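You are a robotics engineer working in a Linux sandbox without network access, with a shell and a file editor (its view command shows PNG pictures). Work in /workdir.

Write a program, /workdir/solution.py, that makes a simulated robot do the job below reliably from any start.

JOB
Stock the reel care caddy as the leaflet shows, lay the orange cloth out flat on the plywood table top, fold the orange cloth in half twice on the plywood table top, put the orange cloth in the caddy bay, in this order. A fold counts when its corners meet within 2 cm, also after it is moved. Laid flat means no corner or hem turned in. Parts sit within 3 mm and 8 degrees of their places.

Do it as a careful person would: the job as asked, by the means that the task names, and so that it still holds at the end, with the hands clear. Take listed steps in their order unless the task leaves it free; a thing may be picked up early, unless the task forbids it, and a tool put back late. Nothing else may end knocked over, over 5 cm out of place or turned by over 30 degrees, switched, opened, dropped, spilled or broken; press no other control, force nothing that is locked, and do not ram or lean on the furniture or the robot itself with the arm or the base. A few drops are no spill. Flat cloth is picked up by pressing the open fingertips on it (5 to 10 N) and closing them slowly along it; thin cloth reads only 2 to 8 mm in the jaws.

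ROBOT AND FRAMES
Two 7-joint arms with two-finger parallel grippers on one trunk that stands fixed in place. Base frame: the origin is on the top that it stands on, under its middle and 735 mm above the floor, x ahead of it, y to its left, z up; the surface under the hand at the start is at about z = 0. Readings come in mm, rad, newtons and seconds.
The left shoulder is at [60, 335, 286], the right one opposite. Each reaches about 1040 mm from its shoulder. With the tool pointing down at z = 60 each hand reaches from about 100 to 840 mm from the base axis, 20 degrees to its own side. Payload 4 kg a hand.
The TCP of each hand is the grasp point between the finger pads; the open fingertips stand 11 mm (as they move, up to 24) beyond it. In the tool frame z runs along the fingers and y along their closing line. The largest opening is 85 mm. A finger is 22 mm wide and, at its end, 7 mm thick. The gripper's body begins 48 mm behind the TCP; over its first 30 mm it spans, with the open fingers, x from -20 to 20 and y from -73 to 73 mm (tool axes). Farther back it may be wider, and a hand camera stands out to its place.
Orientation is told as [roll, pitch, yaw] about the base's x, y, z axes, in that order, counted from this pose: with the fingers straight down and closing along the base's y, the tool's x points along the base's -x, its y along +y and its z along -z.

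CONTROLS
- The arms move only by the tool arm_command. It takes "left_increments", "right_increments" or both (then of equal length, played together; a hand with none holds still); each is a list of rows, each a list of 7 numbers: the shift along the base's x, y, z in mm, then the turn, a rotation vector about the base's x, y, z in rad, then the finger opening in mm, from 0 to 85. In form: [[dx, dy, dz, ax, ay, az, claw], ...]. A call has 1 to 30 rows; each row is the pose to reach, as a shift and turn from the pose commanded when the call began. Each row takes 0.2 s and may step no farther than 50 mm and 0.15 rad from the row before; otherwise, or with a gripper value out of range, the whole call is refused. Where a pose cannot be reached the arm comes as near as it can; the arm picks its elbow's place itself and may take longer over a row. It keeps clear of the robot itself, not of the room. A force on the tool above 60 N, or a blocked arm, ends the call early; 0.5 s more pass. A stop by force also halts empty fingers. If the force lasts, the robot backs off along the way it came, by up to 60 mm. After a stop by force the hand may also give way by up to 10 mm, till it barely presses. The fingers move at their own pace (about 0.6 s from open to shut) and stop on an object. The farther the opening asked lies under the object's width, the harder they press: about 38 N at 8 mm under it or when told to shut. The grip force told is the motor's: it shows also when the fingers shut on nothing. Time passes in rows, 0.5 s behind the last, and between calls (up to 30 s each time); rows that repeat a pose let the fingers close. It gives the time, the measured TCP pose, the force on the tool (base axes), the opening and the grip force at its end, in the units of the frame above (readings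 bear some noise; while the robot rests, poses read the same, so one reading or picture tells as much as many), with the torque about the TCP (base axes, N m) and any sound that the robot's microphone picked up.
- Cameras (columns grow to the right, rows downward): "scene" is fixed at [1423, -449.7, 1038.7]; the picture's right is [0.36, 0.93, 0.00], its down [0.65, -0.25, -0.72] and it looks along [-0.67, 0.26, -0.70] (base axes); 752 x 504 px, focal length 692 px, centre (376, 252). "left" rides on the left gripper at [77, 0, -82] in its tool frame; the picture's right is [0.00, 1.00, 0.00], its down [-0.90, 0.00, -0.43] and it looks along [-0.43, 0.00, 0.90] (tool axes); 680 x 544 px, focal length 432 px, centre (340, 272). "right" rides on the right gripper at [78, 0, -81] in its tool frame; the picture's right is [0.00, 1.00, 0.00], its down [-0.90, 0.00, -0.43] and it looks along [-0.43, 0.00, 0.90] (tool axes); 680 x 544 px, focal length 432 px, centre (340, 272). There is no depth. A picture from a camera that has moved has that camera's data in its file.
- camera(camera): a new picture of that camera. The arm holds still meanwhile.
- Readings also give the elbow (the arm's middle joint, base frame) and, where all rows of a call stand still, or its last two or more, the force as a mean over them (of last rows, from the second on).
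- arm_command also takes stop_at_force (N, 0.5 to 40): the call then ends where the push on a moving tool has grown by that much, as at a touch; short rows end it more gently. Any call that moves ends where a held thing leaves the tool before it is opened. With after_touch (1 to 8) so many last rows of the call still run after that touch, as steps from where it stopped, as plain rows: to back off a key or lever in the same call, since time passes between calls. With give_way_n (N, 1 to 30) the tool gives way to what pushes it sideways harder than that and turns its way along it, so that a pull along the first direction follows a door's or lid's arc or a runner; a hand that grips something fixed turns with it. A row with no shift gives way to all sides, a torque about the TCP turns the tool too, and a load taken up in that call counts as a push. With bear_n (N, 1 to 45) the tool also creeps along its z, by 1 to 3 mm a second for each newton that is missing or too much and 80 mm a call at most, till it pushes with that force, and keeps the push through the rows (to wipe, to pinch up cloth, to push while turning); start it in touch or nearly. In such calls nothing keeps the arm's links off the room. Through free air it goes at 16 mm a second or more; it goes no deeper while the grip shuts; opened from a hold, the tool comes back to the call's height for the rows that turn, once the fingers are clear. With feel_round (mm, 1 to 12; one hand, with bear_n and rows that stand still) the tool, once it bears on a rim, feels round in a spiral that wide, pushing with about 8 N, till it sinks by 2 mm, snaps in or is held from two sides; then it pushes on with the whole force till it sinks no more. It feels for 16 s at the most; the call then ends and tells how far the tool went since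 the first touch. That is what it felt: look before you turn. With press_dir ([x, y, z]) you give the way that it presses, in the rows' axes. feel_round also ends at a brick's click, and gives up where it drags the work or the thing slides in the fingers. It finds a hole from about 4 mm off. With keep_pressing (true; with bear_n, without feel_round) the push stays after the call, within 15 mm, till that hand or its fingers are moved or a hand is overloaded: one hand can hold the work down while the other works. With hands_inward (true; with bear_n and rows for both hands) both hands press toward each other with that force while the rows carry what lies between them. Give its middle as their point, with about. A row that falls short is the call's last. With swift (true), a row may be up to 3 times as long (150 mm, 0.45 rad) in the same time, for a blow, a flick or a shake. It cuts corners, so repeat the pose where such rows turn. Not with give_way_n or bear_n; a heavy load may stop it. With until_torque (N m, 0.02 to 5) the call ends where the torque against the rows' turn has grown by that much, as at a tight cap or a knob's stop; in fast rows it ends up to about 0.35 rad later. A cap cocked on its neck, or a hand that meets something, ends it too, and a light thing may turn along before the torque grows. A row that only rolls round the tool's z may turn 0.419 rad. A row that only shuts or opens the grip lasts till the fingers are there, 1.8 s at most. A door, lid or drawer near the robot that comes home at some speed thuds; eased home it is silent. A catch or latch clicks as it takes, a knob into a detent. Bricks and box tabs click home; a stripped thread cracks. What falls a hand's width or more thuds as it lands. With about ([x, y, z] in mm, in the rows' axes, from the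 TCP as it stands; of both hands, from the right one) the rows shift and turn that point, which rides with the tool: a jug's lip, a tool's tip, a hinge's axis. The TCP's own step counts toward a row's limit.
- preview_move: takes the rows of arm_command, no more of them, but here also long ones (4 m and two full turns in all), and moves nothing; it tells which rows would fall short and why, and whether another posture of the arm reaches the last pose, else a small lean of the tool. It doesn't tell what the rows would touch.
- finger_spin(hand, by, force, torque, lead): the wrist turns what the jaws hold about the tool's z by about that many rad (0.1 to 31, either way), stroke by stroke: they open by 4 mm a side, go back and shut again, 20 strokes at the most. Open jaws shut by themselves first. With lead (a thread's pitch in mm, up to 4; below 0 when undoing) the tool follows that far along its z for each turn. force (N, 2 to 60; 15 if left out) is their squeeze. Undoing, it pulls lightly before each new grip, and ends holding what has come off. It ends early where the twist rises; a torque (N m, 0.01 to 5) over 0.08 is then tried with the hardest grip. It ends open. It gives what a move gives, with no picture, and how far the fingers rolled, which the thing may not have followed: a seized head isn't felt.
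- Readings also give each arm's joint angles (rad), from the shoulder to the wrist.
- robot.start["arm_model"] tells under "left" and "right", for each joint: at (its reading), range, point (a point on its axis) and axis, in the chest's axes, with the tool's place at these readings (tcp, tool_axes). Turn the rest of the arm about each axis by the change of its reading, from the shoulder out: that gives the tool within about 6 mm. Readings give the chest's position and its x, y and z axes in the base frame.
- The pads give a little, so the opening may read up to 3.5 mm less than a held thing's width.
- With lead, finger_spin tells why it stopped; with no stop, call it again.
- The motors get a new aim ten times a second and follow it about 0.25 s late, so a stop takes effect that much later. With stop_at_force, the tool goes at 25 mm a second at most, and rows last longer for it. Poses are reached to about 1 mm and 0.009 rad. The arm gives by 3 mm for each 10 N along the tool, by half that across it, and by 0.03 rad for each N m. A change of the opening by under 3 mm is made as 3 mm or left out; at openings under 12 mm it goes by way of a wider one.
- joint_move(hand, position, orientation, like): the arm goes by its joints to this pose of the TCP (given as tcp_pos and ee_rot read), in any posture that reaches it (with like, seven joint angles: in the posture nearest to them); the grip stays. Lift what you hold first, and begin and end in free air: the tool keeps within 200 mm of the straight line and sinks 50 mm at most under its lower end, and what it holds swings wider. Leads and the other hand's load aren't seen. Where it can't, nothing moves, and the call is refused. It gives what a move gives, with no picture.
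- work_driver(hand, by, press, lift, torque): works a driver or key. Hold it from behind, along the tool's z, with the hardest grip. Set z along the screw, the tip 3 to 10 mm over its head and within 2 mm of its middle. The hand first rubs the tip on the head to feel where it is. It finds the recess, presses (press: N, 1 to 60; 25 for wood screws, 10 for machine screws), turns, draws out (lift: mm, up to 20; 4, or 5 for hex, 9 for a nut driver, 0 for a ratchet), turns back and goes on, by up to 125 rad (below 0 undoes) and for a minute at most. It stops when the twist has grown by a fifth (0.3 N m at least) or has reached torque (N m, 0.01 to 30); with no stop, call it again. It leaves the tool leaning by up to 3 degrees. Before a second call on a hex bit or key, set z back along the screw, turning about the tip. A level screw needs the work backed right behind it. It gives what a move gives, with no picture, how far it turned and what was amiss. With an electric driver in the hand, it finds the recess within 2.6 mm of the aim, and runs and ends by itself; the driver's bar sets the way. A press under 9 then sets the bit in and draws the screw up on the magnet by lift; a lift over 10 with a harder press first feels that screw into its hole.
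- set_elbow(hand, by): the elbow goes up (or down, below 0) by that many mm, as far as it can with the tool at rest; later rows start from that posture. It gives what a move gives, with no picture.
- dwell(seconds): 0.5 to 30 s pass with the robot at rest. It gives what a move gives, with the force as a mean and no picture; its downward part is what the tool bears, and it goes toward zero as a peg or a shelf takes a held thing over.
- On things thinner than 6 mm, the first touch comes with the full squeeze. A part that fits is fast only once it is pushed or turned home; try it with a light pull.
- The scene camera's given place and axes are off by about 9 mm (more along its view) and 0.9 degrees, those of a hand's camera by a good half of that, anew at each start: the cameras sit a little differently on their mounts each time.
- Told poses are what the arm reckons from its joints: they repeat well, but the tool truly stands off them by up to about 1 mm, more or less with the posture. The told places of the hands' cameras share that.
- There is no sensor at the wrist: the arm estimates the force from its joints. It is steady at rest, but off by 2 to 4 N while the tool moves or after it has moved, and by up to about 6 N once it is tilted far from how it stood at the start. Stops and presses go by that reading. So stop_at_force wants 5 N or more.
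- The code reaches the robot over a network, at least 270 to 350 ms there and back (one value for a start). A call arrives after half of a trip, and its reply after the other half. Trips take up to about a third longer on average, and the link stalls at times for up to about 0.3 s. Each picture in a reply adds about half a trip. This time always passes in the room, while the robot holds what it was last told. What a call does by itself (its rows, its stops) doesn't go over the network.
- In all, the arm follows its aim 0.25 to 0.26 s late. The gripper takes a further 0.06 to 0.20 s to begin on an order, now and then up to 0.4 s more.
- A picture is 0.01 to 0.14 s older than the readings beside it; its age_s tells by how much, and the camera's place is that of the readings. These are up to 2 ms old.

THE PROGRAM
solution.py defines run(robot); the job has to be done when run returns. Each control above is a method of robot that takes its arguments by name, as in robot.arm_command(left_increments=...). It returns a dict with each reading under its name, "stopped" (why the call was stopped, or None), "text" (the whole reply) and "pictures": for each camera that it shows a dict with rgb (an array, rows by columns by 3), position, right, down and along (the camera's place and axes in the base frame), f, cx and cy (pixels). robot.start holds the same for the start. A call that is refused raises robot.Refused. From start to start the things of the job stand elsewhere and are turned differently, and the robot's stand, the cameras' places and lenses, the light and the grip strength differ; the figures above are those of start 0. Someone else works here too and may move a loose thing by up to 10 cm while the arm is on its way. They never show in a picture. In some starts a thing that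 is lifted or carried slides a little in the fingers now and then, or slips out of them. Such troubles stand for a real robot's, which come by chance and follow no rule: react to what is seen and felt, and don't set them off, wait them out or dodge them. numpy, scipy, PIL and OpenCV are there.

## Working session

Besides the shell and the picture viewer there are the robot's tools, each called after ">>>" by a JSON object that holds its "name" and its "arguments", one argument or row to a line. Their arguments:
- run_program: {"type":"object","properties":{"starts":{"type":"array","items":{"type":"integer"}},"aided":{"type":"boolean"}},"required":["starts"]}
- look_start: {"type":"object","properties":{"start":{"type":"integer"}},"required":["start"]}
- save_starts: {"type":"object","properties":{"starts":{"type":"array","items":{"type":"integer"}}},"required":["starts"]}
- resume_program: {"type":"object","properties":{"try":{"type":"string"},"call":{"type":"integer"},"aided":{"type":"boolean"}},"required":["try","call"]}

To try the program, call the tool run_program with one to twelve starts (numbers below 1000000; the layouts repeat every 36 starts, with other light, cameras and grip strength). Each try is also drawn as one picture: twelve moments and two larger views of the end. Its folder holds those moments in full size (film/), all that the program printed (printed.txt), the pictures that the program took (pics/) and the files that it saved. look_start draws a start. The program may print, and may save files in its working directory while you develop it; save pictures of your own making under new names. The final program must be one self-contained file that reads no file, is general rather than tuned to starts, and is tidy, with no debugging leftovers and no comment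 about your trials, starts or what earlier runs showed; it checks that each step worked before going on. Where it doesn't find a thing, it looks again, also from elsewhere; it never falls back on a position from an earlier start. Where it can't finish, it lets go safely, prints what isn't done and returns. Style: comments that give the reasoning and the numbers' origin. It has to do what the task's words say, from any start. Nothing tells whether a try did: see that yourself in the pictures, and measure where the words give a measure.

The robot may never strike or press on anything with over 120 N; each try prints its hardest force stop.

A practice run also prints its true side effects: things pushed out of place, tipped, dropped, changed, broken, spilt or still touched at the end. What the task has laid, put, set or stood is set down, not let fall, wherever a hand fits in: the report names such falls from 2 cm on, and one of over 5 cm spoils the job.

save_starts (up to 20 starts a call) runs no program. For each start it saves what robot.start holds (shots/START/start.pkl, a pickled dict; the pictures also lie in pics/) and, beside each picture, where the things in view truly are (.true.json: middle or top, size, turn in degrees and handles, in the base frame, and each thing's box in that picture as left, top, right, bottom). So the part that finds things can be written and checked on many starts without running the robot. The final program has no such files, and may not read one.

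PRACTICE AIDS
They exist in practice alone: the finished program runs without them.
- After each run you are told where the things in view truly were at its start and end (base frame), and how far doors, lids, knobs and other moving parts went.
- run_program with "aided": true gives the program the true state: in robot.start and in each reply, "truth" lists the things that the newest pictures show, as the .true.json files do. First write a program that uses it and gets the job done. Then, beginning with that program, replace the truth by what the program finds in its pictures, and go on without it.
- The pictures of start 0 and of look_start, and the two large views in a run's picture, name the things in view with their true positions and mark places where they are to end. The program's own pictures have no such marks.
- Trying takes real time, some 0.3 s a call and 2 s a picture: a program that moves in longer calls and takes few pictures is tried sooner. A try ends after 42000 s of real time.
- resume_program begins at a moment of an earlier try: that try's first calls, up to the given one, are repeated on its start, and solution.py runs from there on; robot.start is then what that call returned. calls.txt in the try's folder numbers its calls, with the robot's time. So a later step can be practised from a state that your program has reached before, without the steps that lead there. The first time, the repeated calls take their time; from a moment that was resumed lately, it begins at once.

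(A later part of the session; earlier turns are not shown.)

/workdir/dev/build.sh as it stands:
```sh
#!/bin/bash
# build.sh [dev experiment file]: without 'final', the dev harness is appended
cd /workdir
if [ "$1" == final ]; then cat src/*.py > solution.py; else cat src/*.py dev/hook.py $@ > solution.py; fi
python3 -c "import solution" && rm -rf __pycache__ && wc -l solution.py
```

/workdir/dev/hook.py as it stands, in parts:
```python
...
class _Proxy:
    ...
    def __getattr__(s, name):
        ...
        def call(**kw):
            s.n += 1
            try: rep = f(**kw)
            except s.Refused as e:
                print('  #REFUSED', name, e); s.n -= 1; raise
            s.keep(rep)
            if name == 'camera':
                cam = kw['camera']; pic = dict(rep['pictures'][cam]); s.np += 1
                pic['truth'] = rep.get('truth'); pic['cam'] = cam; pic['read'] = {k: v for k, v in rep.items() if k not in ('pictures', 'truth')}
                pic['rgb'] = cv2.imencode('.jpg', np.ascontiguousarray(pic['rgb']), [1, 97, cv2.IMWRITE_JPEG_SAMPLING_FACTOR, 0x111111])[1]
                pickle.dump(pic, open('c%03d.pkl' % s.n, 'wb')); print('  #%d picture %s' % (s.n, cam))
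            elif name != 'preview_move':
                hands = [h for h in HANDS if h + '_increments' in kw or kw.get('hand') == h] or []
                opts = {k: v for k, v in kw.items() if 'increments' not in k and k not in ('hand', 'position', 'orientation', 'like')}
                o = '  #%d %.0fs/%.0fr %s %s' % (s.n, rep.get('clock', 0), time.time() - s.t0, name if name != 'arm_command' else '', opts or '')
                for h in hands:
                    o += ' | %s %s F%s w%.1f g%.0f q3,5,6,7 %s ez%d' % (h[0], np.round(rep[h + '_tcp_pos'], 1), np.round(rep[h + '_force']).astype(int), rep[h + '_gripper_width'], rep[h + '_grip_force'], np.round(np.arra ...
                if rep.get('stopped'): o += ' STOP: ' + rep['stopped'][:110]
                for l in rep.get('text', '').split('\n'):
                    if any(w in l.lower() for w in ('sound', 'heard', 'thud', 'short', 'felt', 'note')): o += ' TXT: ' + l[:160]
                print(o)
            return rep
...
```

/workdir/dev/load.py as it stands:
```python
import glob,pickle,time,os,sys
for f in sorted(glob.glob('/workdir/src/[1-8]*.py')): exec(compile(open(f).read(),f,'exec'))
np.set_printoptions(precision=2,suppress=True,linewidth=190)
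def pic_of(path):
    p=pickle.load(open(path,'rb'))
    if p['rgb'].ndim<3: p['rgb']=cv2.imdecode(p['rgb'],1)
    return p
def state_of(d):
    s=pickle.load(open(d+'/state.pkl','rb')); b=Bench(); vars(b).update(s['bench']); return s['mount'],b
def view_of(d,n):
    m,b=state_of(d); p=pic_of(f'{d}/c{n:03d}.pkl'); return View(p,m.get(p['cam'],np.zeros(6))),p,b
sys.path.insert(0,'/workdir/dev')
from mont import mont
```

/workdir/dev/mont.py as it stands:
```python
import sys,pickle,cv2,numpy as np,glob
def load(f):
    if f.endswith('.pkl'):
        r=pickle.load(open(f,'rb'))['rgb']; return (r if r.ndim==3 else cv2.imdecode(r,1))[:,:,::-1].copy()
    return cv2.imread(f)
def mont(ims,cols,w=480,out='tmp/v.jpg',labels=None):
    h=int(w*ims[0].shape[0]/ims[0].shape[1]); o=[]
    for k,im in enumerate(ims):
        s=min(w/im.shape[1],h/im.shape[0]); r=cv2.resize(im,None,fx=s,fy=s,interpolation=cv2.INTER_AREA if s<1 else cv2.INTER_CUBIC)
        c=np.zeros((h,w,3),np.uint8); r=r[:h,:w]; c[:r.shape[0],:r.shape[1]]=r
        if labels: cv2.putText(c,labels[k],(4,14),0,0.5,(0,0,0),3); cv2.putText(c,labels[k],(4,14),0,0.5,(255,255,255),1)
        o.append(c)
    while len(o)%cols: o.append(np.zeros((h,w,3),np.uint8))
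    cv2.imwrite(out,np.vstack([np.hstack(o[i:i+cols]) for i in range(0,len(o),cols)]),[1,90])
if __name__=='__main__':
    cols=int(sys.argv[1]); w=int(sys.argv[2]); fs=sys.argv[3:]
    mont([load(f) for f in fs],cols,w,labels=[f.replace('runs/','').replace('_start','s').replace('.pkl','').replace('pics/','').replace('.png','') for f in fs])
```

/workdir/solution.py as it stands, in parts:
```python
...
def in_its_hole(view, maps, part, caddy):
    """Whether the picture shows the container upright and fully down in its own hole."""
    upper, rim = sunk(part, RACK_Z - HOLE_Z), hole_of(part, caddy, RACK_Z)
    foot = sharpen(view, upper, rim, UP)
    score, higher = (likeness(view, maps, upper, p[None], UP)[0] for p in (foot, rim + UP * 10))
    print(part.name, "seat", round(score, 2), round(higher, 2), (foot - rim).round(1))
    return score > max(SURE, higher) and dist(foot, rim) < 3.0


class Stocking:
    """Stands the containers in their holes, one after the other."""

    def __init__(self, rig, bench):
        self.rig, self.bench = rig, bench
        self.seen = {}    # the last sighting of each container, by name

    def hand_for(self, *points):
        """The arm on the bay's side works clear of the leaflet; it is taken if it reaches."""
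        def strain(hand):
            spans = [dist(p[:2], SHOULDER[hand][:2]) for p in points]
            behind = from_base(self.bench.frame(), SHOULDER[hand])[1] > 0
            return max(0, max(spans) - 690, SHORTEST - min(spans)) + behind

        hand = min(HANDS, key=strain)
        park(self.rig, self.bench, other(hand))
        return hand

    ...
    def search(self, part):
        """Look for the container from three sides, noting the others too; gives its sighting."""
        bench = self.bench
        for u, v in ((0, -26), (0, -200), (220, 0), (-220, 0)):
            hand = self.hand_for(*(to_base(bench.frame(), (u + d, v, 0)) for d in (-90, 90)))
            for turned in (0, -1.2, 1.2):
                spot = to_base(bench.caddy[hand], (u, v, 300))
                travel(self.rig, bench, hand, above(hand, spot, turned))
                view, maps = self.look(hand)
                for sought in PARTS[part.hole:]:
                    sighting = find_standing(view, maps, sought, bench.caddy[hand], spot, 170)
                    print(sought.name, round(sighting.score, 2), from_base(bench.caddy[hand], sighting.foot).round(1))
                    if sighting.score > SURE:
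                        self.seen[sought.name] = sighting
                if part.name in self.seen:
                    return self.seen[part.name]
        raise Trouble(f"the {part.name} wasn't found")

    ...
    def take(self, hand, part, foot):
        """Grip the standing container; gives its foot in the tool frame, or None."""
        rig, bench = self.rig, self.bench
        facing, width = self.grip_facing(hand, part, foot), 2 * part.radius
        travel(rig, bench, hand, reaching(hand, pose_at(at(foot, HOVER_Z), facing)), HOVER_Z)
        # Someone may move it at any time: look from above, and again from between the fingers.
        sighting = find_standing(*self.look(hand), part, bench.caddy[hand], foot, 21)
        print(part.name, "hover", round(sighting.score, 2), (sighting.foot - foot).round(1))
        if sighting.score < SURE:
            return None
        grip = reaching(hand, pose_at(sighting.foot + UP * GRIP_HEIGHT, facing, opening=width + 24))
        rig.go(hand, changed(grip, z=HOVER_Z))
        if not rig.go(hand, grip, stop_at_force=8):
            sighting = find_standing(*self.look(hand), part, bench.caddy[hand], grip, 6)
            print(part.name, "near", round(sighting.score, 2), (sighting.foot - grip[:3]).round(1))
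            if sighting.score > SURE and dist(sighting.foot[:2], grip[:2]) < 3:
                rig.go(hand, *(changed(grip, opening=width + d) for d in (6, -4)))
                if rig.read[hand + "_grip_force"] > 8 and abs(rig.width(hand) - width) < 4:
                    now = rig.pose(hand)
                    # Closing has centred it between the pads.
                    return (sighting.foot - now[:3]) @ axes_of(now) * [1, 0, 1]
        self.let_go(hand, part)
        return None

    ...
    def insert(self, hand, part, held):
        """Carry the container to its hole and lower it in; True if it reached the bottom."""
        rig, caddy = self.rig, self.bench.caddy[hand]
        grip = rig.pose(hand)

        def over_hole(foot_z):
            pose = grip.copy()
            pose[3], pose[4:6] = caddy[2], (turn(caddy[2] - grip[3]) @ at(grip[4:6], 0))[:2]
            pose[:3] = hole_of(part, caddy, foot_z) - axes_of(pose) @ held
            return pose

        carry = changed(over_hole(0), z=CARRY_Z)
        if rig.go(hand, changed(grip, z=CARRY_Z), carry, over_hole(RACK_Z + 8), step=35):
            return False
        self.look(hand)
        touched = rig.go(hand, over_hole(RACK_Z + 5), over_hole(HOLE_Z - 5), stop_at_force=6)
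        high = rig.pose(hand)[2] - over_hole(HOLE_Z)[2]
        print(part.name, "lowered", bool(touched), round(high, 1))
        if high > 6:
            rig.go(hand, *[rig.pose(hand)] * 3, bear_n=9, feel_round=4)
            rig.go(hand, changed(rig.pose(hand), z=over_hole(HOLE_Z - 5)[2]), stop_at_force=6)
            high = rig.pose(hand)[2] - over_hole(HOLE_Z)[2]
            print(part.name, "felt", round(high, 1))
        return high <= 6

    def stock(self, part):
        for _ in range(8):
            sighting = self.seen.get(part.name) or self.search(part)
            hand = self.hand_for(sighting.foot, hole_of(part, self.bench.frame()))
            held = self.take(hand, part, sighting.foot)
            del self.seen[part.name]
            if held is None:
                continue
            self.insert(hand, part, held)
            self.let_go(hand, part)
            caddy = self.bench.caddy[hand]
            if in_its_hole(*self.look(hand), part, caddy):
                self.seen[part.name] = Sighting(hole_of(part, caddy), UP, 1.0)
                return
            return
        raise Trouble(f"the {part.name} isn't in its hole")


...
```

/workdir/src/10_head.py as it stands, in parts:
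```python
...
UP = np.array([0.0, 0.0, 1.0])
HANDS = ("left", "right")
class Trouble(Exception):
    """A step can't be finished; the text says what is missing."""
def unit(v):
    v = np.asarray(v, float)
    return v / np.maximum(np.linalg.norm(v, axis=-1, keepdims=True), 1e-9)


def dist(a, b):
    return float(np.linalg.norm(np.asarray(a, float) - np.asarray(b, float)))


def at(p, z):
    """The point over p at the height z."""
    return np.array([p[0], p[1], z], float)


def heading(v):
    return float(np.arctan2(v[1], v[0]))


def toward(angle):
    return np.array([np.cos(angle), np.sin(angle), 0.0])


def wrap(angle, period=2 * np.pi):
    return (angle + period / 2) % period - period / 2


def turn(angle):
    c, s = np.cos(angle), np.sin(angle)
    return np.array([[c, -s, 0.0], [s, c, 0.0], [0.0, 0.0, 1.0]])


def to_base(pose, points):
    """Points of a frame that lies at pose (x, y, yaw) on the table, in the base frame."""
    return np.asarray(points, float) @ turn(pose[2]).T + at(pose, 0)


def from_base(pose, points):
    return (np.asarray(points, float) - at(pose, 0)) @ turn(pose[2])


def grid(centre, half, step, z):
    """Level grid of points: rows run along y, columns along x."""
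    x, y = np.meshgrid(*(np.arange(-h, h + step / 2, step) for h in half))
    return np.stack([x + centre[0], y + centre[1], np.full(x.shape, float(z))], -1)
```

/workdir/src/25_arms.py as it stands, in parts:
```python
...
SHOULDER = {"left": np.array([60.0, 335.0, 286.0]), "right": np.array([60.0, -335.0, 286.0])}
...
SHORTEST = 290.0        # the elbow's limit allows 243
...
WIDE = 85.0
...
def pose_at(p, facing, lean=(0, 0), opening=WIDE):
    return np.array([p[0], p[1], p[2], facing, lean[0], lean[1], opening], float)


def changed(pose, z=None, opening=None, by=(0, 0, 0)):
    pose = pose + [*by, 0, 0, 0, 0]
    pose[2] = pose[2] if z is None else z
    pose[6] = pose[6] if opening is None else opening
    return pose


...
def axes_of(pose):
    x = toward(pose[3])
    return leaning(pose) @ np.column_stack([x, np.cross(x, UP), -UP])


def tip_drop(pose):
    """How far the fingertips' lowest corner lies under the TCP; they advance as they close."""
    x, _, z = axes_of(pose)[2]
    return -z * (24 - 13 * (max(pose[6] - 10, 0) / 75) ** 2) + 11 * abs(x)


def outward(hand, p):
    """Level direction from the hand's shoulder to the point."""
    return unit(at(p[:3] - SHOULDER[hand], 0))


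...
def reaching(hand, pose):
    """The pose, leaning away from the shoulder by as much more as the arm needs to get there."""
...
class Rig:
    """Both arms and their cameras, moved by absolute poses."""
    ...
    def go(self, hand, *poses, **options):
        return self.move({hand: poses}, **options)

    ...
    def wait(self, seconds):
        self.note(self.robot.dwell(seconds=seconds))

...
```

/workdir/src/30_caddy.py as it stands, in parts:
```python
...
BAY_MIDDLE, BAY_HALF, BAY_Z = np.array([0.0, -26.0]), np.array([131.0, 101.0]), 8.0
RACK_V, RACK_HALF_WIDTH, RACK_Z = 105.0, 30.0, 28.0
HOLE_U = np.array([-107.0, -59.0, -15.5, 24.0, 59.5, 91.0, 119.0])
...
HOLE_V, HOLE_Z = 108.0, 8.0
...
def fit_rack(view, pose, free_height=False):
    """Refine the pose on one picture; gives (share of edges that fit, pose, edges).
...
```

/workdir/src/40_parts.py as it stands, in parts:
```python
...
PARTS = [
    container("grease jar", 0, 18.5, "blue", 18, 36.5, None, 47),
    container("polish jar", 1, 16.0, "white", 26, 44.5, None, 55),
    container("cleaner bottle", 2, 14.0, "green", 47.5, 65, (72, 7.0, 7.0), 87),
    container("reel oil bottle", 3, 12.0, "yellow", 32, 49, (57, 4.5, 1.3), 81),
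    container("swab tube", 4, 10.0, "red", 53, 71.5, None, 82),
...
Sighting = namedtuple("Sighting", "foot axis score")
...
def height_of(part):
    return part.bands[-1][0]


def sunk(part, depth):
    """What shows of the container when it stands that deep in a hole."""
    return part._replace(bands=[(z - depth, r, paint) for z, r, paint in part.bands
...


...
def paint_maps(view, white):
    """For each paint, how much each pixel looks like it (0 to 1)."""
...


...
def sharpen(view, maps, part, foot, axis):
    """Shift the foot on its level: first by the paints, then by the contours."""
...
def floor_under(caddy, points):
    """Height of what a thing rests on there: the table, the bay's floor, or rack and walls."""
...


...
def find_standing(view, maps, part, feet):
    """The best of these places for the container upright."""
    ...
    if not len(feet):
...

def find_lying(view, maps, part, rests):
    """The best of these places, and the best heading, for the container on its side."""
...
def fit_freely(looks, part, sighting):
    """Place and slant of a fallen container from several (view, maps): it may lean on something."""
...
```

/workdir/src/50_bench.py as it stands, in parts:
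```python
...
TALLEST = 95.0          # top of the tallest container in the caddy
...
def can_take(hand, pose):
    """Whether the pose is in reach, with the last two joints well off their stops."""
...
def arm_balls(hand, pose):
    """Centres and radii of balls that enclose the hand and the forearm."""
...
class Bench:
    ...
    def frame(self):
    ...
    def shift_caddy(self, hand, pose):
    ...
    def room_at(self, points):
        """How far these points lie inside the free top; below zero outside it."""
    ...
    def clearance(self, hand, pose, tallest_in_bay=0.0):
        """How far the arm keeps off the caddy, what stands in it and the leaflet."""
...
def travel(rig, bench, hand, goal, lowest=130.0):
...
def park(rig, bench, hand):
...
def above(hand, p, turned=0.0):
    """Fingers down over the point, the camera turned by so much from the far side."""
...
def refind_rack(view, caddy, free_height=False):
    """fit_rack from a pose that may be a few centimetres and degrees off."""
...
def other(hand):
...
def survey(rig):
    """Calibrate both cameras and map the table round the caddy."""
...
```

```bash
cd /workdir; cat > src/60_stock.py <<'E'
# ---------------------------------------------------------------------------- stocking

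SURE = 0.33             # likeness: a container in plain view gives over 0.4, other things under 0.3
GRIP_HEIGHT = 48.0      # TCP over the foot: the fingertips clear the rack, the palm the caps
HOVER = 80.0            # over the grip: the fingertips pass over all caps


def hole_of(part, caddy, z=HOLE_Z):
    return to_base(caddy, (HOLE_U[part.hole], HOLE_V, z))


def in_its_hole(view, maps, part, caddy):
    """Whether the picture shows the container upright and fully down in its own hole."""
    rim = hole_of(part, caddy, RACK_Z)
    down = sharpen(view, maps, sunk(part, RACK_Z - HOLE_Z), rim, UP)
    on_top = sharpen(view, maps, part, rim, UP)
    return down.score > max(0.28, on_top.score) and dist(down.foot, rim) < 3.5


def finger_balls(pose):
    """The two fingers and their links as centres and radii."""
    balls = np.array([[0, side * (pose[6] / 2 + out), z, r] for side in (-1, 1) for out, z, r in
                      ((4, 14, 8), (5, 0, 10), (8, -15, 12), (20, -35, 17))])
    return pose[:3] + balls[:, :3] @ axes_of(pose).T, balls[:, 3]


class Stocking:
    """Stands the containers in their holes, one after the other."""

    def __init__(self, rig, bench):
        self.rig, self.bench = rig, bench
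        self.seen = {}        # by hole: the last sighting of each container that is still out
        self.seated = set()

    def hand_for(self, *points):
        """The arm on the bay's side works clear of the leaflet; it is taken if it reaches."""
        def strain(hand):
            spans = [dist(p[:2], SHOULDER[hand][:2]) for p in points]
            behind = from_base(self.bench.frame(), SHOULDER[hand])[1] > 0
            return max(0, max(spans) - 690, SHORTEST - min(spans)) + behind

        hand = min(HANDS, key=strain)
        park(self.rig, self.bench, other(hand))
        return hand

    def look(self, hand):
        view = self.rig.look(hand)
        return view, paint_maps(view, self.bench.white[hand])

    def missing(self):
        return [part for part in PARTS if part.hole not in self.seated | set(self.seen)]

    def others(self, part):
        """The other containers as a chain of balls each: centres and radii."""
        places = {hole: Sighting(hole_of(PARTS[hole], self.bench.frame()), UP, 1.0)
                  for hole in self.seated} | self.seen
        balls = [[0, 0, -1000, 0]]
        for hole, (foot, axis, _) in places.items():
            r, height = PARTS[hole].radius, height_of(PARTS[hole])
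            if hole != part.hole:
                balls += [[*(foot + axis * s), r + 1] for s in np.linspace(r / 2, height - r / 2, 9)]
        return np.array(balls)[:, :3], np.array(balls)[:, 3]

    def gap(self, part, centres, radii):
        """How far these balls keep off the other containers."""
        others, sizes = self.others(part)
        return (np.linalg.norm(centres[:, None] - others, axis=2) - sizes - radii[:, None]).min()

    def spot_all(self, hand, centre):
        """Note where one new picture shows the containers that are missing."""
        view, maps = self.look(hand)
        share, caddy, _ = refind_rack(view, self.bench.caddy[hand])
        if share > 0.45 and dist(caddy[:2], self.bench.caddy[hand][:2]) > 2:
            self.bench.shift_caddy(hand, caddy)
        caddy = self.bench.caddy[hand]
        rests = places(caddy, centre, 200, 3.0)
        rests = rests[(rests[:, 2] > 0) | (self.bench.room_at(rests) > -20)]
        for part in self.missing():
            sighting = find_standing(view, maps, part, rests)
            if sighting.score < 0.45:
                if in_its_hole(view, maps, part, caddy):
                    self.seated.add(part.hole)
                    continue
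                sighting = max(sighting, find_lying(view, maps, part, rests), key=lambda s: s.score)
            middle = sighting.foot + sighting.axis * height_of(part) / 2
            print(" ", part.name, round(sighting.score, 2), from_base(caddy, sighting.foot).round(1), sighting.axis.round(2))
            if sighting.score > SURE and self.gap(part, middle[None], np.zeros(1)) > 0:
                self.seen[part.hole] = sighting

    def search(self, part):
        """Look at the bay from several sides, then round the caddy, till the container shows."""
        self.seen = {}
        for u, v in ((0, -26), (0, 90), (0, -230), (240, 0), (-240, 0)):
            spot = to_base(self.bench.frame(), (u, v, 0))
            hand = self.hand_for(spot)
            for turned in (-1.1, 1.1, 0, -1.9, 1.9):
                # From 70 mm beyond the spot the camera looks back at it and sees things' sides.
                beyond = 70 * toward(heading(outward(hand, spot)) + turned)
                pose = above(hand, at(spot + beyond, 290), turned)
                if can_take(hand, pose) and self.bench.clearance(hand, pose) > 20:
                    travel(self.rig, self.bench, hand, pose)
                    self.spot_all(hand, spot)
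                if not self.missing():
                    return
            if part not in self.missing():
                return
        raise Trouble(f"the {part.name} wasn't found")

    def close_on(self, hand, part):
        rig, width = self.rig, 2 * part.radius
        # 4 mm under its width presses with about 20 N: enough, and no harm to a thin tube.
        rig.go(hand, *(changed(rig.pose(hand), opening=width + d) for d in (6, -4)))
        return self.holds(hand, part)

    def holds(self, hand, part):
        return (self.rig.read[hand + "_grip_force"] > 8
                and abs(self.rig.width(hand) - 2 * part.radius) < 4)

    def let_go(self, hand, part):
        rig = self.rig
        here = changed(rig.pose(hand), opening=max(rig.opening[hand], 2 * part.radius + 14))
        rig.go(hand, here)
        back = here[:3] - axes_of(here)[:, 2] * HOVER   # out along the fingers
        rig.go(hand, reaching(hand, pose_at(back, here[3], here[4:6], here[6])))

    def put_down(self, hand, part):
        """Set whatever is still held on what lies under it, and let go."""
        if self.rig.read[hand + "_grip_force"] > 8:
            here = self.rig.pose(hand)
            self.rig.go(hand, changed(here, z=tip_drop(here)), stop_at_force=6)
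        self.let_go(hand, part)

    def take(self, hand, part):
        """Grip the standing container; gives its foot in the tool frame, or None."""
        rig, bench, foot = self.rig, self.bench, self.seen[part.hole].foot
        caddy, opening = bench.caddy[hand], 2 * part.radius + 24

        def grip_at(foot, facing):
            return reaching(hand, pose_at(foot + UP * GRIP_HEIGHT, facing, opening=opening))

        def room(facing):   # closing across the rack's line is best: so it goes into the hole
            grip = grip_at(foot, facing)
            return (min(self.gap(part, *finger_balls(grip)), bench.clearance(hand, grip) + 10, 6)
                    - abs(facing - caddy[2]) - 100 * (not can_take(hand, grip)))

        facing = max(caddy[2] + np.radians(np.arange(-90, 91, 15)), key=room)
        # Someone may move it at any time: look from above, and again from between the fingers.
        # From 20 mm aside the camera sees enough of even the squat jar's side.
        hover = changed(grip_at(foot, facing), opening=WIDE, by=UP * HOVER + 20 * toward(facing))
        travel(rig, bench, hand, reaching(hand, hover))
        sighting = find_standing(*self.look(hand), part, places(caddy, foot, 21, 2.0))
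        print(part.name, "hover", round(sighting.score, 2), (sighting.foot - foot).round(1))
        if sighting.score < SURE:
            return None
        grip = grip_at(sighting.foot, facing)
        rig.go(hand, reaching(hand, changed(grip, by=UP * HOVER)))
        if not rig.go(hand, grip, stop_at_force=8):
            sighting = sharpen(*self.look(hand), part, sighting.foot, UP)
            print(part.name, "near", round(sighting.score, 2), (sighting.foot - grip[:3]).round(1))
            # The palm hides the cap now, so the likeness is lower.
            if sighting.score > 0.22 and self.close_on(hand, part):
                now = rig.pose(hand)
                return (sighting.foot - now[:3]) @ axes_of(now) * [1, 0, 1]   # centred by the pads
        self.let_go(hand, part)
        return None

    def low_way(self, part, start, end, facing):
        """A point to pass on a way between the other containers, foot just over the rack."""
        across = toward(facing + np.pi / 2) * (part.radius + 6)
        outline = np.array([UP * 10, UP * 30, UP * 45 + across, UP * 45 - across])
        radii = np.array([part.radius, part.radius, 13, 13])

        def room(via):
            way = np.vstack([np.linspace(start, via, 25), np.linspace(via, end, 25)])
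            return self.gap(part, (way[:, None] + outline).reshape(-1, 3), np.tile(radii, 50))

        caddy = self.bench.frame()
        vias = to_base(caddy, grid((0, 20), (130, 50), 10, start[2]).reshape(-1, 3))
        best = max(vias, key=lambda p: min(room(p), 7) - 0.01 * (dist(start, p) + dist(p, end)))
        return best if room(best) > 3.5 else None

    def insert(self, hand, part, held):
        """Carry the container to its hole and lower it in; True if it reached the bottom."""
        rig, caddy, grip = self.rig, self.bench.caddy[hand], self.rig.pose(hand)
        start, turned = grip[:3] + axes_of(grip) @ held, caddy[2] - grip[3]

        def with_foot(p, turned=turned):
            pose = pose_at(p, grip[3] + turned, turn(turned) @ at(grip[4:6], 0), grip[6])
            return changed(pose, by=-axes_of(pose) @ held)

        def over_hole(z):
            return with_foot(hole_of(part, caddy, z))

        # Carried low it has little way to fall; otherwise it goes over all the caps.
        z, via = RACK_Z + 10, None
        if abs(turned) < 0.1 and not self.missing() and start[2] <= BAY_Z + 2:
            via = self.low_way(part, at(start, z), hole_of(part, caddy, z), caddy[2])
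        if via is not None:
            way = [with_foot(at(start, z), 0), with_foot(via), over_hole(z)]
            stopped = rig.go(hand, *way, stop_at_force=10)
        else:
            z = max(TALLEST, start[2]) + 18
            stopped = rig.go(hand, with_foot(at(start, z), 0), over_hole(z), over_hole(RACK_Z + 16),
                             step=25)
        if stopped or not self.holds(hand, part):
            return False
        for feel in (True, False):
            rig.go(hand, *[over_hole(RACK_Z + 5)] * feel,
                   over_hole(HOLE_Z - 8) if feel else changed(rig.pose(hand), by=-25 * UP),
                   stop_at_force=6)
            high = rig.pose(hand)[2] - over_hole(HOLE_Z)[2]
            print(part.name, "lowered", round(high, 1))
            if high < 5 or not self.holds(hand, part):   # the rim is 20 mm over the bottom
                return high < 5
            if feel:
                rig.go(hand, rig.pose(hand), bear_n=9, feel_round=4)
        # It doesn't go in: stand it back where it was, to be taken afresh.
        z = max(TALLEST, start[2]) + 18
        rig.go(hand, changed(rig.pose(hand), z=over_hole(z)[2]), with_foot(at(start, z), 0),
               with_foot(start + 25 * UP, 0), step=25)
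        return False

    def side_grips(self, hand, part, sighting):
        """Grips across a fallen container, the fingers leaning toward its foot, with their merit."""
        caddy, (foot, axis, _) = self.bench.caddy[hand], sighting
        along, body = unit(at(axis, 0)), [z for z, r, _ in part.bands if r == part.radius][-1]
        across = np.cross(UP, along)
        for lean, back, s, aside in itertools.product(
                np.radians([45, 35, 25, 15]), (0, np.pi), (min(body - 10, 42), 26), (0, -7, 7)):
            point = foot + axis * s
            grip = pose_at(point + across * aside, heading(along) + back, -along * lean,
                           2 * part.radius + 22)
            grip[:3] -= 10 * axes_of(grip)[:, 2]
            # The shut fingertips stay 2 mm off whatever lies under them.
            tips = [point + across * (aside + side * (part.radius + out))
                    for side in (-1, 1) for out in (12, 18)]
            lowest = floor_under(caddy, np.array(tips)).max() + 2
            raised = max(0, lowest + tip_drop(changed(grip, opening=2 * part.radius)) - grip[2])
            grip[2] += raised
            if can_take(hand, grip) and lowest < point[2] + part.radius / 3:
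                balls = [np.concatenate(pair) for pair in
                         zip(finger_balls(grip), (b[1:] for b in arm_balls(hand, grip)))]
                room = min(self.gap(part, *balls), self.bench.clearance(hand, grip) + 22, 8)
                yield room + 4 * lean - 0.2 * raised - 0.1 * abs(aside) + 0.05 * s, grip

    def stand_up(self, hand, part):
        """Pick up a fallen container, turn it upright and stand it on the free table top."""
        rig, bench, sighting, looks = self.rig, self.bench, self.seen[part.hole], []
        middle = sighting.foot + sighting.axis * height_of(part) / 2
        for turned in (-1.2, 1.2):
            beyond = 10 * toward(heading(outward(hand, middle)) + turned)
            travel(rig, bench, hand, above(hand, at(middle + beyond, 150), turned))
            looks.append(self.look(hand))
        sighting = fit_freely(looks, part, sighting)
        grips = list(self.side_grips(hand, part, sighting))
        print(part.name, "fallen", sighting, max(grips, key=lambda g: g[0], default=None))
        if sighting.score < SURE or not grips:
            return
        grip = max(grips, key=lambda g: g[0])[1]
        travel(rig, bench, hand, reaching(hand, changed(grip, z=TALLEST + 50)))
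        if rig.go(hand, grip, stop_at_force=7):
            rig.go(hand, changed(rig.pose(hand), by=2 * UP))
        if not self.close_on(hand, part):
            self.let_go(hand, part)
            return
        grip, along = rig.pose(hand), unit(at(sighting.axis, 0))
        held = (sighting.foot - grip[:3]) @ axes_of(grip) * [1, 0, 1]
        lean = np.arccos(sighting.axis[2]) + at(grip[4:6], 0) @ along
        options = []
        for foot, angle in itertools.product(places(bench.frame(), bench.frame(), 280, 40),
                                             np.radians(np.arange(0, 360, 30))):
            if (bench.room_at(foot) > 60 and 350 < dist(foot[:2], SHOULDER[hand][:2]) < 660
                    and abs(from_base(bench.frame(), foot)[0]) < 220):   # short of the cloth
                pose = pose_at(foot, angle + grip[3] - heading(along), toward(angle) * lean, grip[6])
                pose[:3] -= axes_of(pose) @ held
                if all(can_take(hand, changed(pose, by=UP * up)) for up in (0, 140)):
                    room = min(bench.clearance(hand, pose, TALLEST),
                               self.gap(part, *arm_balls(hand, pose)), 30)
                    options.append((room - 0.02 * dist(foot, middle)
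                                    - 3 * abs(wrap(pose[3] - grip[3])), pose))
        if options:
            upright = max(options, key=lambda option: option[0])[1]
            print("upright", max(options, key=lambda option: option[0]))
            if rig.go(hand, changed(grip, z=190), changed(upright, z=190),
                      changed(upright, by=15 * UP), step=25):
                self.let_go(hand, part)
                return
        self.put_down(hand, part)

    def stock(self, part):
        for _ in range(10):
            if part in self.missing():
                self.search(part)
            if part.hole in self.seated:
                return
            foot, axis, _ = self.seen[part.hole]
            hand = self.hand_for(foot, hole_of(part, self.bench.frame()))
            if axis[2] < 1:
                self.stand_up(hand, part)
            elif (held := self.take(hand, part)) is not None:
                if self.insert(hand, part, held):
                    self.let_go(hand, part)
                    self.rig.go(hand, changed(self.rig.pose(hand), opening=WIDE,
                                              by=15 * toward(self.bench.caddy[hand][2])))
                    view, maps = self.look(hand)
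                    # The caddy stands loose, and feeling for a hole may have pushed it a little.
                    share, caddy, _ = fit_rack(view, self.bench.caddy[hand])
                    print(part.name, "caddy", round(share, 2), (hole_of(part, caddy) - hole_of(part, self.bench.caddy[hand])).round(1))
                    if share > 0.12:
                        self.bench.shift_caddy(hand, caddy)
                    if in_its_hole(view, maps, part, self.bench.caddy[hand]):
                        self.seated.add(part.hole)
                else:
                    self.put_down(hand, part)
            del self.seen[part.hole]
        raise Trouble(f"the {part.name} isn't in its hole")


E
cat > dev/x1.py <<'E'
def dev_run(robot):
    """stock, but first topple one or two containers on purpose to practise the recovery"""
    start = int(os.getcwd().split('start')[-1]); rng = np.random.default_rng(start)
    rig = Rig(robot); bench = survey(rig); st = Stocking(rig, bench)
    victim = PARTS[start % 7]
    for part in PARTS:
        if part is victim:
            if part in st.missing(): st.search(part)
            hand = st.hand_for(st.seen[part.hole].foot); held = st.take(hand, part); p = rig.pose(hand)
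            a = rng.uniform(0, 2 * np.pi); q = changed(p, z=170)
            q2 = pose_at(to_base(bench.frame(), (rng.uniform(-70, 70), rng.uniform(-60, 0), 150)), p[3], toward(a) * 0.6, p[6])
            rig.go(hand, q, reaching(hand, q2)); rig.go(hand, changed(rig.pose(hand), opening=85)); rig.wait(2); st.seen = {}
            rig.look(hand); print('DROPPED', robot.truth.get(part.name))
        st.stock(part)
        if part.hole > victim.hole and not [s for s in st.seen.values() if s.axis[2] < 1] and start % 2: break
    for hand in HANDS: park(rig, bench, hand)
E
dev/build.sh dev/x1.py; cat > dev/t12.py <<'E'
exec(open('/workdir/dev/load.py').read())
d='runs/008_start0'; m,b=state_of(d)
st=Stocking(None,b)
TR=np.array([(70,-75),(-70,-75),(0,-78),(95,10),(-32,8),(-95,5),(32,12)])
st.seen={k:Sighting(to_base(b.frame(),(*TR[k],8)),UP,1) for k in range(7)}
for p in PARTS:
    t=time.time(); v=st.low_way(p,at(st.seen[p.hole].foot,38),hole_of(p,b.frame(),38),0); print(p.name,None if v is None else from_base(b.frame(),v),round(time.time()-t,2)); del st.seen[p.hole]; st.seated.add(p.hole)
st.seated={0,1,2}
for k in (3,6):
  for a in range(0,360,60):
    s=Sighting(to_base(b.frame(),(0,-26,8+PARTS[k].radius)),toward(np.radians(a)),1); g=list(st.side_grips('right',PARTS[k],s)); print(k,a,len(g),max(g,key=lambda x:x[0],default=None))
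v,p,b=view_of('runs/008_start0',27); maps=paint_maps(v,b.white['right']); rests=places(b.frame(),b.frame(),200,3.0); rests=rests[(rests[:,2]>0)|(b.room_at(rests)>-20)]
for part in PARTS:
    t=time.time(); s=find_standing(v,maps,part,rests); t1=time.time(); l=find_lying(v,maps,part,rests); print(part.name,round(s.score,2),round(l.score,2),round(t1-t,2),round(time.time()-t1,2))
t=time.time(); print(fit_freely([(v,maps)]*2,part,l),time.time()-t)
E
python3 dev/t12.py
```

```text
1229 solution.py
grease jar None 0.16
polish jar [-60.  70.  38.] 0.16
cleaner bottle [ 0. 30. 38.] 0.17
reel oil bottle [80. 30. 38.] 0.17
swab tube None 0.17
wax stick None 0.18
graphite tube [110.  60.  38.] 0.18
3 0 18 (np.float64(10.912178603347414), array([489.87, -28.56,  35.6 ,   0.  ,  -0.61,  -0.  ,  46.  ]))
3 60 16 (np.float64(7.455302274703302), array([465.49,  -7.3 ,  35.59,   1.05,  -0.13,  -0.23,  46.  ]))
3 120 48 (np.float64(10.31001472993308), array([423.52,   8.87,  35.99,   5.24,   0.22,  -0.38,  46.  ]))
3 180 24 (np.float64(11.620119479335752), array([399.07, -28.56,  34.43,   6.28,   0.79,  -0.  ,  46.  ]))
3 240 18 (np.float64(10.912178603347414), array([422.77, -67.31,  35.6 ,   1.05,   0.31,   0.53,  46.  ]))
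3 300 48 (np.float64(11.620119479335752), array([468.17, -68.46,  34.43,  -1.05,  -0.39,   0.68,  46.  ]))
6 0 18 (np.float64(9.691374741314826), array([488.87, -28.56,  35.95,   0.  ,  -0.61,  -0.  ,  35.  ]))
6 60 16 (np.float64(6.638373831972146), array([465.49,  -7.3 ,  36.01,   1.05,  -0.13,  -0.23,  35.  ]))
6 120 48 (np.float64(9.081677512856244), array([424.02,   8.01,  36.38,   5.24,   0.22,  -0.38,  35.  ]))
6 180 24 (np.float64(10.409000311866793), array([400.07, -28.56,  34.73,   6.28,   0.79,  -0.  ,  35.  ]))
6 240 18 (np.float64(9.691374741314826), array([423.27, -66.44,  35.95,   1.05,   0.31,   0.53,  35.  ]))
6 300 48 (np.float64(10.409000311866793), array([467.67, -67.6 ,  34.73,  -1.05,  -0.39,   0.68,  35.  ]))
grease jar 0.16 0.08 0.01 0.03
polish jar 0.67 0.31 0.06 1.92
cleaner bottle 0.56 0.24 0.01 0.1
reel oil bottle 0.17 0.18 0.01 0.12
swab tube 0.48 0.11 0.01 0.05
wax stick 0.49 0.3 0.02 0.58
graphite tube 0.19 0.06 0.01 0.06
Sighting(foot=array([474.86,  11.48,  88.57]), axis=array([ 0.13, -0.09, -0.99]), score=np.float64(0.16777756810188293)) 1.9918467998504639
```

```bash
cd /workdir; ls; wc -l src/*.py; cat src/10_head.py src/20_view.py src/25_arms.py
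```

```text
dev
pics
runs
shots
solution.py
src
start0
tmp
   70 src/10_head.py
   52 src/20_view.py
  157 src/25_arms.py
  129 src/30_caddy.py
  221 src/40_parts.py
  205 src/50_bench.py
  318 src/60_stock.py
    8 src/90_run.py
 1160 total
"""Stock the reel care caddy, spread the orange cloth, fold it twice and lay it in the bay.

Lengths are in mm and angles in rad unless a name says degrees. Caddy coordinates are
(u, v, z): from the caddy's middle, u along the rack toward its smallest hole, v toward
the rack and the leaflet behind it, z up from the table.
"""
import itertools
from collections import namedtuple

import cv2
import numpy as np
from scipy.ndimage import (binary_fill_holes, distance_transform_edt, gaussian_filter1d,
                           map_coordinates)
from scipy.optimize import least_squares, minimize
from scipy.spatial.transform import Rotation as Rot

UP = np.array([0.0, 0.0, 1.0])
HANDS = ("left", "right")


class Trouble(Exception):
    """A step can't be finished; the text says what is missing."""


def unit(v):
    v = np.asarray(v, float)
    return v / np.maximum(np.linalg.norm(v, axis=-1, keepdims=True), 1e-9)


def dist(a, b):
    return float(np.linalg.norm(np.asarray(a, float) - np.asarray(b, float)))


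def at(p, z):
    """The point over p at the height z."""
    return np.array([p[0], p[1], z], float)


def heading(v):
    return float(np.arctan2(v[1], v[0]))


def toward(angle):
    return np.array([np.cos(angle), np.sin(angle), 0.0])


def wrap(angle, period=2 * np.pi):
    return (angle + period / 2) % period - period / 2


def turn(angle):
    c, s = np.cos(angle), np.sin(angle)
    return np.array([[c, -s, 0.0], [s, c, 0.0], [0.0, 0.0, 1.0]])


def to_base(pose, points):
    """Points of a frame that lies at pose (x, y, yaw) on the table, in the base frame."""
    return np.asarray(points, float) @ turn(pose[2]).T + at(pose, 0)


def from_base(pose, points):
    return (np.asarray(points, float) - at(pose, 0)) @ turn(pose[2])


def grid(centre, half, step, z):
    """Level grid of points: rows run along y, columns along x."""
    x, y = np.meshgrid(*(np.arange(-h, h + step / 2, step) for h in half))
    return np.stack([x + centre[0], y + centre[1], np.full(x.shape, float(z))], -1)


# ---------------------------------------------------------------------------- pictures

class View:
    """One picture of a hand camera. mount (shift, turn) corrects the camera's told place."""

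    def __init__(self, picture, mount):
        self.rgb, self.f = picture["rgb"], picture["f"]
        self.middle = np.array([picture["cx"], picture["cy"]]) - 0.5
        axes = np.column_stack([picture[k] for k in ("right", "down", "along")])
        self.told = np.array(picture["position"], float), Rot.from_matrix(axes).as_matrix()
        self.place(mount)
        # In logarithms, light and colour cast are offsets and drop out of differences.
        self.log = np.log(cv2.GaussianBlur(self.rgb.astype(np.float32), (0, 0), 0.8) + 6)
        self.grey = self.log.mean(2)
        self.slopes = [cv2.Sobel(self.log, cv2.CV_32F, *order) / 8 for order in ((1, 0), (0, 1))]

    def place(self, mount):
        p, R = self.told
        self.p, self.R = p + R @ mount[:3], R @ Rot.from_rotvec(mount[3:]).as_matrix()
        return self

    def project(self, points):
        q = (np.asarray(points, float) - self.p) @ self.R
        return self.middle + self.f * q[..., :2] / np.maximum(q[..., 2:], 1e-3)

    def on_level(self, pixels, z):
        """Where the rays through these pixels meet the level z."""
        flat = (np.asarray(pixels, float) - self.middle) / self.f
        ray = np.concatenate([flat, np.ones(flat.shape[:-1] + (1,))], -1) @ self.R.T
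        return self.p + ray * (z - self.p[2]) / ray[..., 2:]

    def sees(self, pixels):
        """False outside the picture and behind the wide-open fingers and the palm."""
        u, v = pixels[..., 0], pixels[..., 1]
        height, width = self.grey.shape
        side, low = np.abs(u - self.middle[0]) / self.f, (v - self.middle[1]) / self.f
        fingers = (low > 0.07) & (side > 0.24) & (side < 0.43 + low) | (low > 0.58)
        return (u > 3) & (u < width - 4) & (v > 3) & (v < height - 4) & ~fingers

    def sample(self, image, pixels):
        flat = pixels.reshape(-1, 2).astype(np.float32)
        rows = np.resize(flat, (len(flat) // 1000 + 1, 1000, 2))   # remap wants a table
        out = cv2.remap(image, rows, None, cv2.INTER_LINEAR, borderMode=cv2.BORDER_REPLICATE)
        out = out.reshape((-1,) + image.shape[2:])[:len(flat)]
        return out.reshape(pixels.shape[:-1] + image.shape[2:])

    def tones(self, reference):
        """Red over green, green over blue and brightness, each against a reference colour."""
        r, g, b = cv2.split(self.log - reference.astype(np.float32))
        return cv2.merge([r - g, g - b, (r + g + b) / 3])


# ---------------------------------------------------------------------------- the arms

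# A pose is [x, y, z, facing, lean x, lean y, opening]: facing is the heading of the tool's
# x (the camera's side), lean the way and the angle that the fingers point off plumb.
SHOULDER = {"left": np.array([60.0, 335.0, 286.0]), "right": np.array([60.0, -335.0, 286.0])}
WRIST_BACK = 310.0      # from the TCP back to the wrist's centre, by the arm model
LONGEST = 712.0         # shoulder to wrist; the straight arm has 735 and is singular there
SHORTEST = 290.0        # the elbow's limit allows 243
CAMERA, CAMERA_PITCH = np.array([77.5, 0.0, -81.5]), 0.445
WIDE = 85.0
DOWN_AXES = np.diag([-1.0, 1.0, -1.0])   # the tool's axes at roll = pitch = yaw = 0


def pose_at(p, facing, lean=(0, 0), opening=WIDE):
    return np.array([p[0], p[1], p[2], facing, lean[0], lean[1], opening], float)


def changed(pose, z=None, opening=None, by=(0, 0, 0)):
    pose = pose + [*by, 0, 0, 0, 0]
    pose[2] = pose[2] if z is None else z
    pose[6] = pose[6] if opening is None else opening
    return pose


def leaning(pose):
    return Rot.from_rotvec([pose[5], -pose[4], 0.0]).as_matrix()


def axes_of(pose):
    x = toward(pose[3])
    return leaning(pose) @ np.column_stack([x, np.cross(x, UP), -UP])


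def tip_drop(pose):
    """How far the fingertips' lowest corner lies under the TCP; they advance as they close."""
    x, _, z = axes_of(pose)[2]
    return -z * (24 - 13 * (max(pose[6] - 10, 0) / 75) ** 2) + 11 * abs(x)


def outward(hand, p):
    """Level direction from the hand's shoulder to the point."""
    return unit(at(p[:3] - SHOULDER[hand], 0))


def least_lean(hand, p, way):
    """The least lean toward way that keeps the wrist in reach (cosine rule); inf if none does."""
    d = p[:3] - SHOULDER[hand]
    need = (d @ d + WRIST_BACK ** 2 - LONGEST ** 2) / (2 * WRIST_BACK)
    most = np.hypot(d @ way, d[2])
    if need > most:
        return np.inf
    return max(0.0, np.arcsin(max(need / most, -1.0)) - np.arctan2(-d[2], d @ way))


def reaching(hand, pose):
    """The pose, leaning away from the shoulder by as much more as the arm needs to get there."""
    way = outward(hand, pose)
    for extra in np.arange(0, 1.3, 0.02):
        tried = pose + [0, 0, 0, 0, *(extra * way[:2]), 0]
        if dist(pose[:3] - WRIST_BACK * axes_of(tried)[:, 2], SHOULDER[hand]) <= LONGEST + 0.5:
            break
    return tried


def overlook(hand, spot, height):
    """A pose whose camera sees the spot from that height, as nearly from above as it can."""
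    way = outward(hand, at(spot, 0))
    for back in sorted(range(-200, 600, 20), key=lambda b: abs(b - 60)):
        # Aiming 0.13 rad short puts the spot in the half of the picture free of fingers.
        pose = pose_at((0, 0, 0), heading(way),
                       way * (CAMERA_PITCH + np.arctan2(back, height) - 0.13))
        pose[:3] = at(spot, height) - back * way - axes_of(pose) @ CAMERA
        arm = pose[:3] - WRIST_BACK * axes_of(pose)[:, 2] - SHOULDER[hand]
        if np.linalg.norm(arm) <= LONGEST and arm @ way > 160:   # not over the first joint
            return pose
    return None


def parking(hand):
    return pose_at((380, np.sign(SHOULDER[hand][1]) * 400, 450), 0)


class Rig:
    """Both arms and their cameras, moved by absolute poses."""

    def __init__(self, robot):
        self.robot, self.read = robot, robot.start
        self.opening = dict.fromkeys(HANDS, WIDE)
        self.mount = {hand: np.zeros(6) for hand in HANDS}

    def width(self, hand):
        return self.read[hand + "_gripper_width"]

    def force(self, hand):
        return np.array(self.read[hand + "_force"], float)

    def pose(self, hand):
        R = Rot.from_euler("xyz", self.read[hand + "_ee_rot"]).as_matrix() @ DOWN_AXES
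        lean = unit(R[:2, 2]) * np.arccos(np.clip(-R[2, 2], -1, 1))
        pose = pose_at(self.read[hand + "_tcp_pos"], 0, lean, self.opening[hand])
        pose[3] = heading(leaning(pose).T @ R[:, 0])
        return pose

    def note(self, reply):
        self.read = {**self.read, **reply}
        return reply["stopped"]

    def move(self, ways, step=45.0, **options):
        """Pass through each hand's poses, in step with the other; gives why it stopped."""
        # One more row at the end lets the arm come to rest before it is read.
        knots = {hand: np.array([self.pose(hand), *way, way[-1]]) for hand, way in ways.items()}
        counts = 1
        for hand, knot in knots.items():
            # The last joint has its stop where the camera faces the shoulder: never turn past.
            out = np.array([heading(outward(hand, pose)) for pose in knot])
            knot[:, 3] = out + wrap(knot[:, 3] - out)
            change = np.diff(knot, axis=0)
            angle = np.abs(change[:, 3]) + np.linalg.norm(change[:, 4:6], axis=1)
            shift = np.linalg.norm(change[:, :3], axis=1)
            counts = np.maximum(counts, np.ceil(np.maximum(shift / step, angle / 0.13)))
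        rows = {hand: [changed(a + (b - a) * (k + 1) / n, opening=b[6])
                       for a, b, n in zip(knot, knot[1:], counts) for k in range(int(n))]
                for hand, knot in knots.items()}
        for first in range(0, int(counts.sum()), 30):
            call = {}
            for hand, poses in rows.items():
                now, poses = self.pose(hand), poses[first:first + 30]
                call[hand + "_increments"] = [
                    [*(pose[:3] - now[:3]).tolist(),
                     *Rot.from_matrix(axes_of(pose) @ axes_of(now).T).as_rotvec().tolist(),
                     float(pose[6])] for pose in poses]
                self.opening[hand] = poses[-1][6]
            stopped = self.note(self.robot.arm_command(**call, **options))
            if stopped:
                return stopped
        return None

    def go(self, hand, *poses, **options):
        return self.move({hand: poses}, **options)

    def unwind(self, hand):
        """Park by the joints, with the elbow up and the wrist in the middle of its range."""
        pose = parking(hand)
        angles = Rot.from_matrix(axes_of(pose) @ DOWN_AXES).as_euler("xyz")
        self.note(self.robot.joint_move(hand=hand, position=pose[:3].tolist(),
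                                        orientation=angles.tolist(),
                                        like=[0, 0.3, 0, 1.3, 0, 1.4, 0]))

    def wait(self, seconds):
        self.note(self.robot.dwell(seconds=seconds))

    def look(self, hand):
        reply = self.robot.camera(camera=hand)
        self.note(reply)
        return View(reply["pictures"][hand], self.mount[hand])
```

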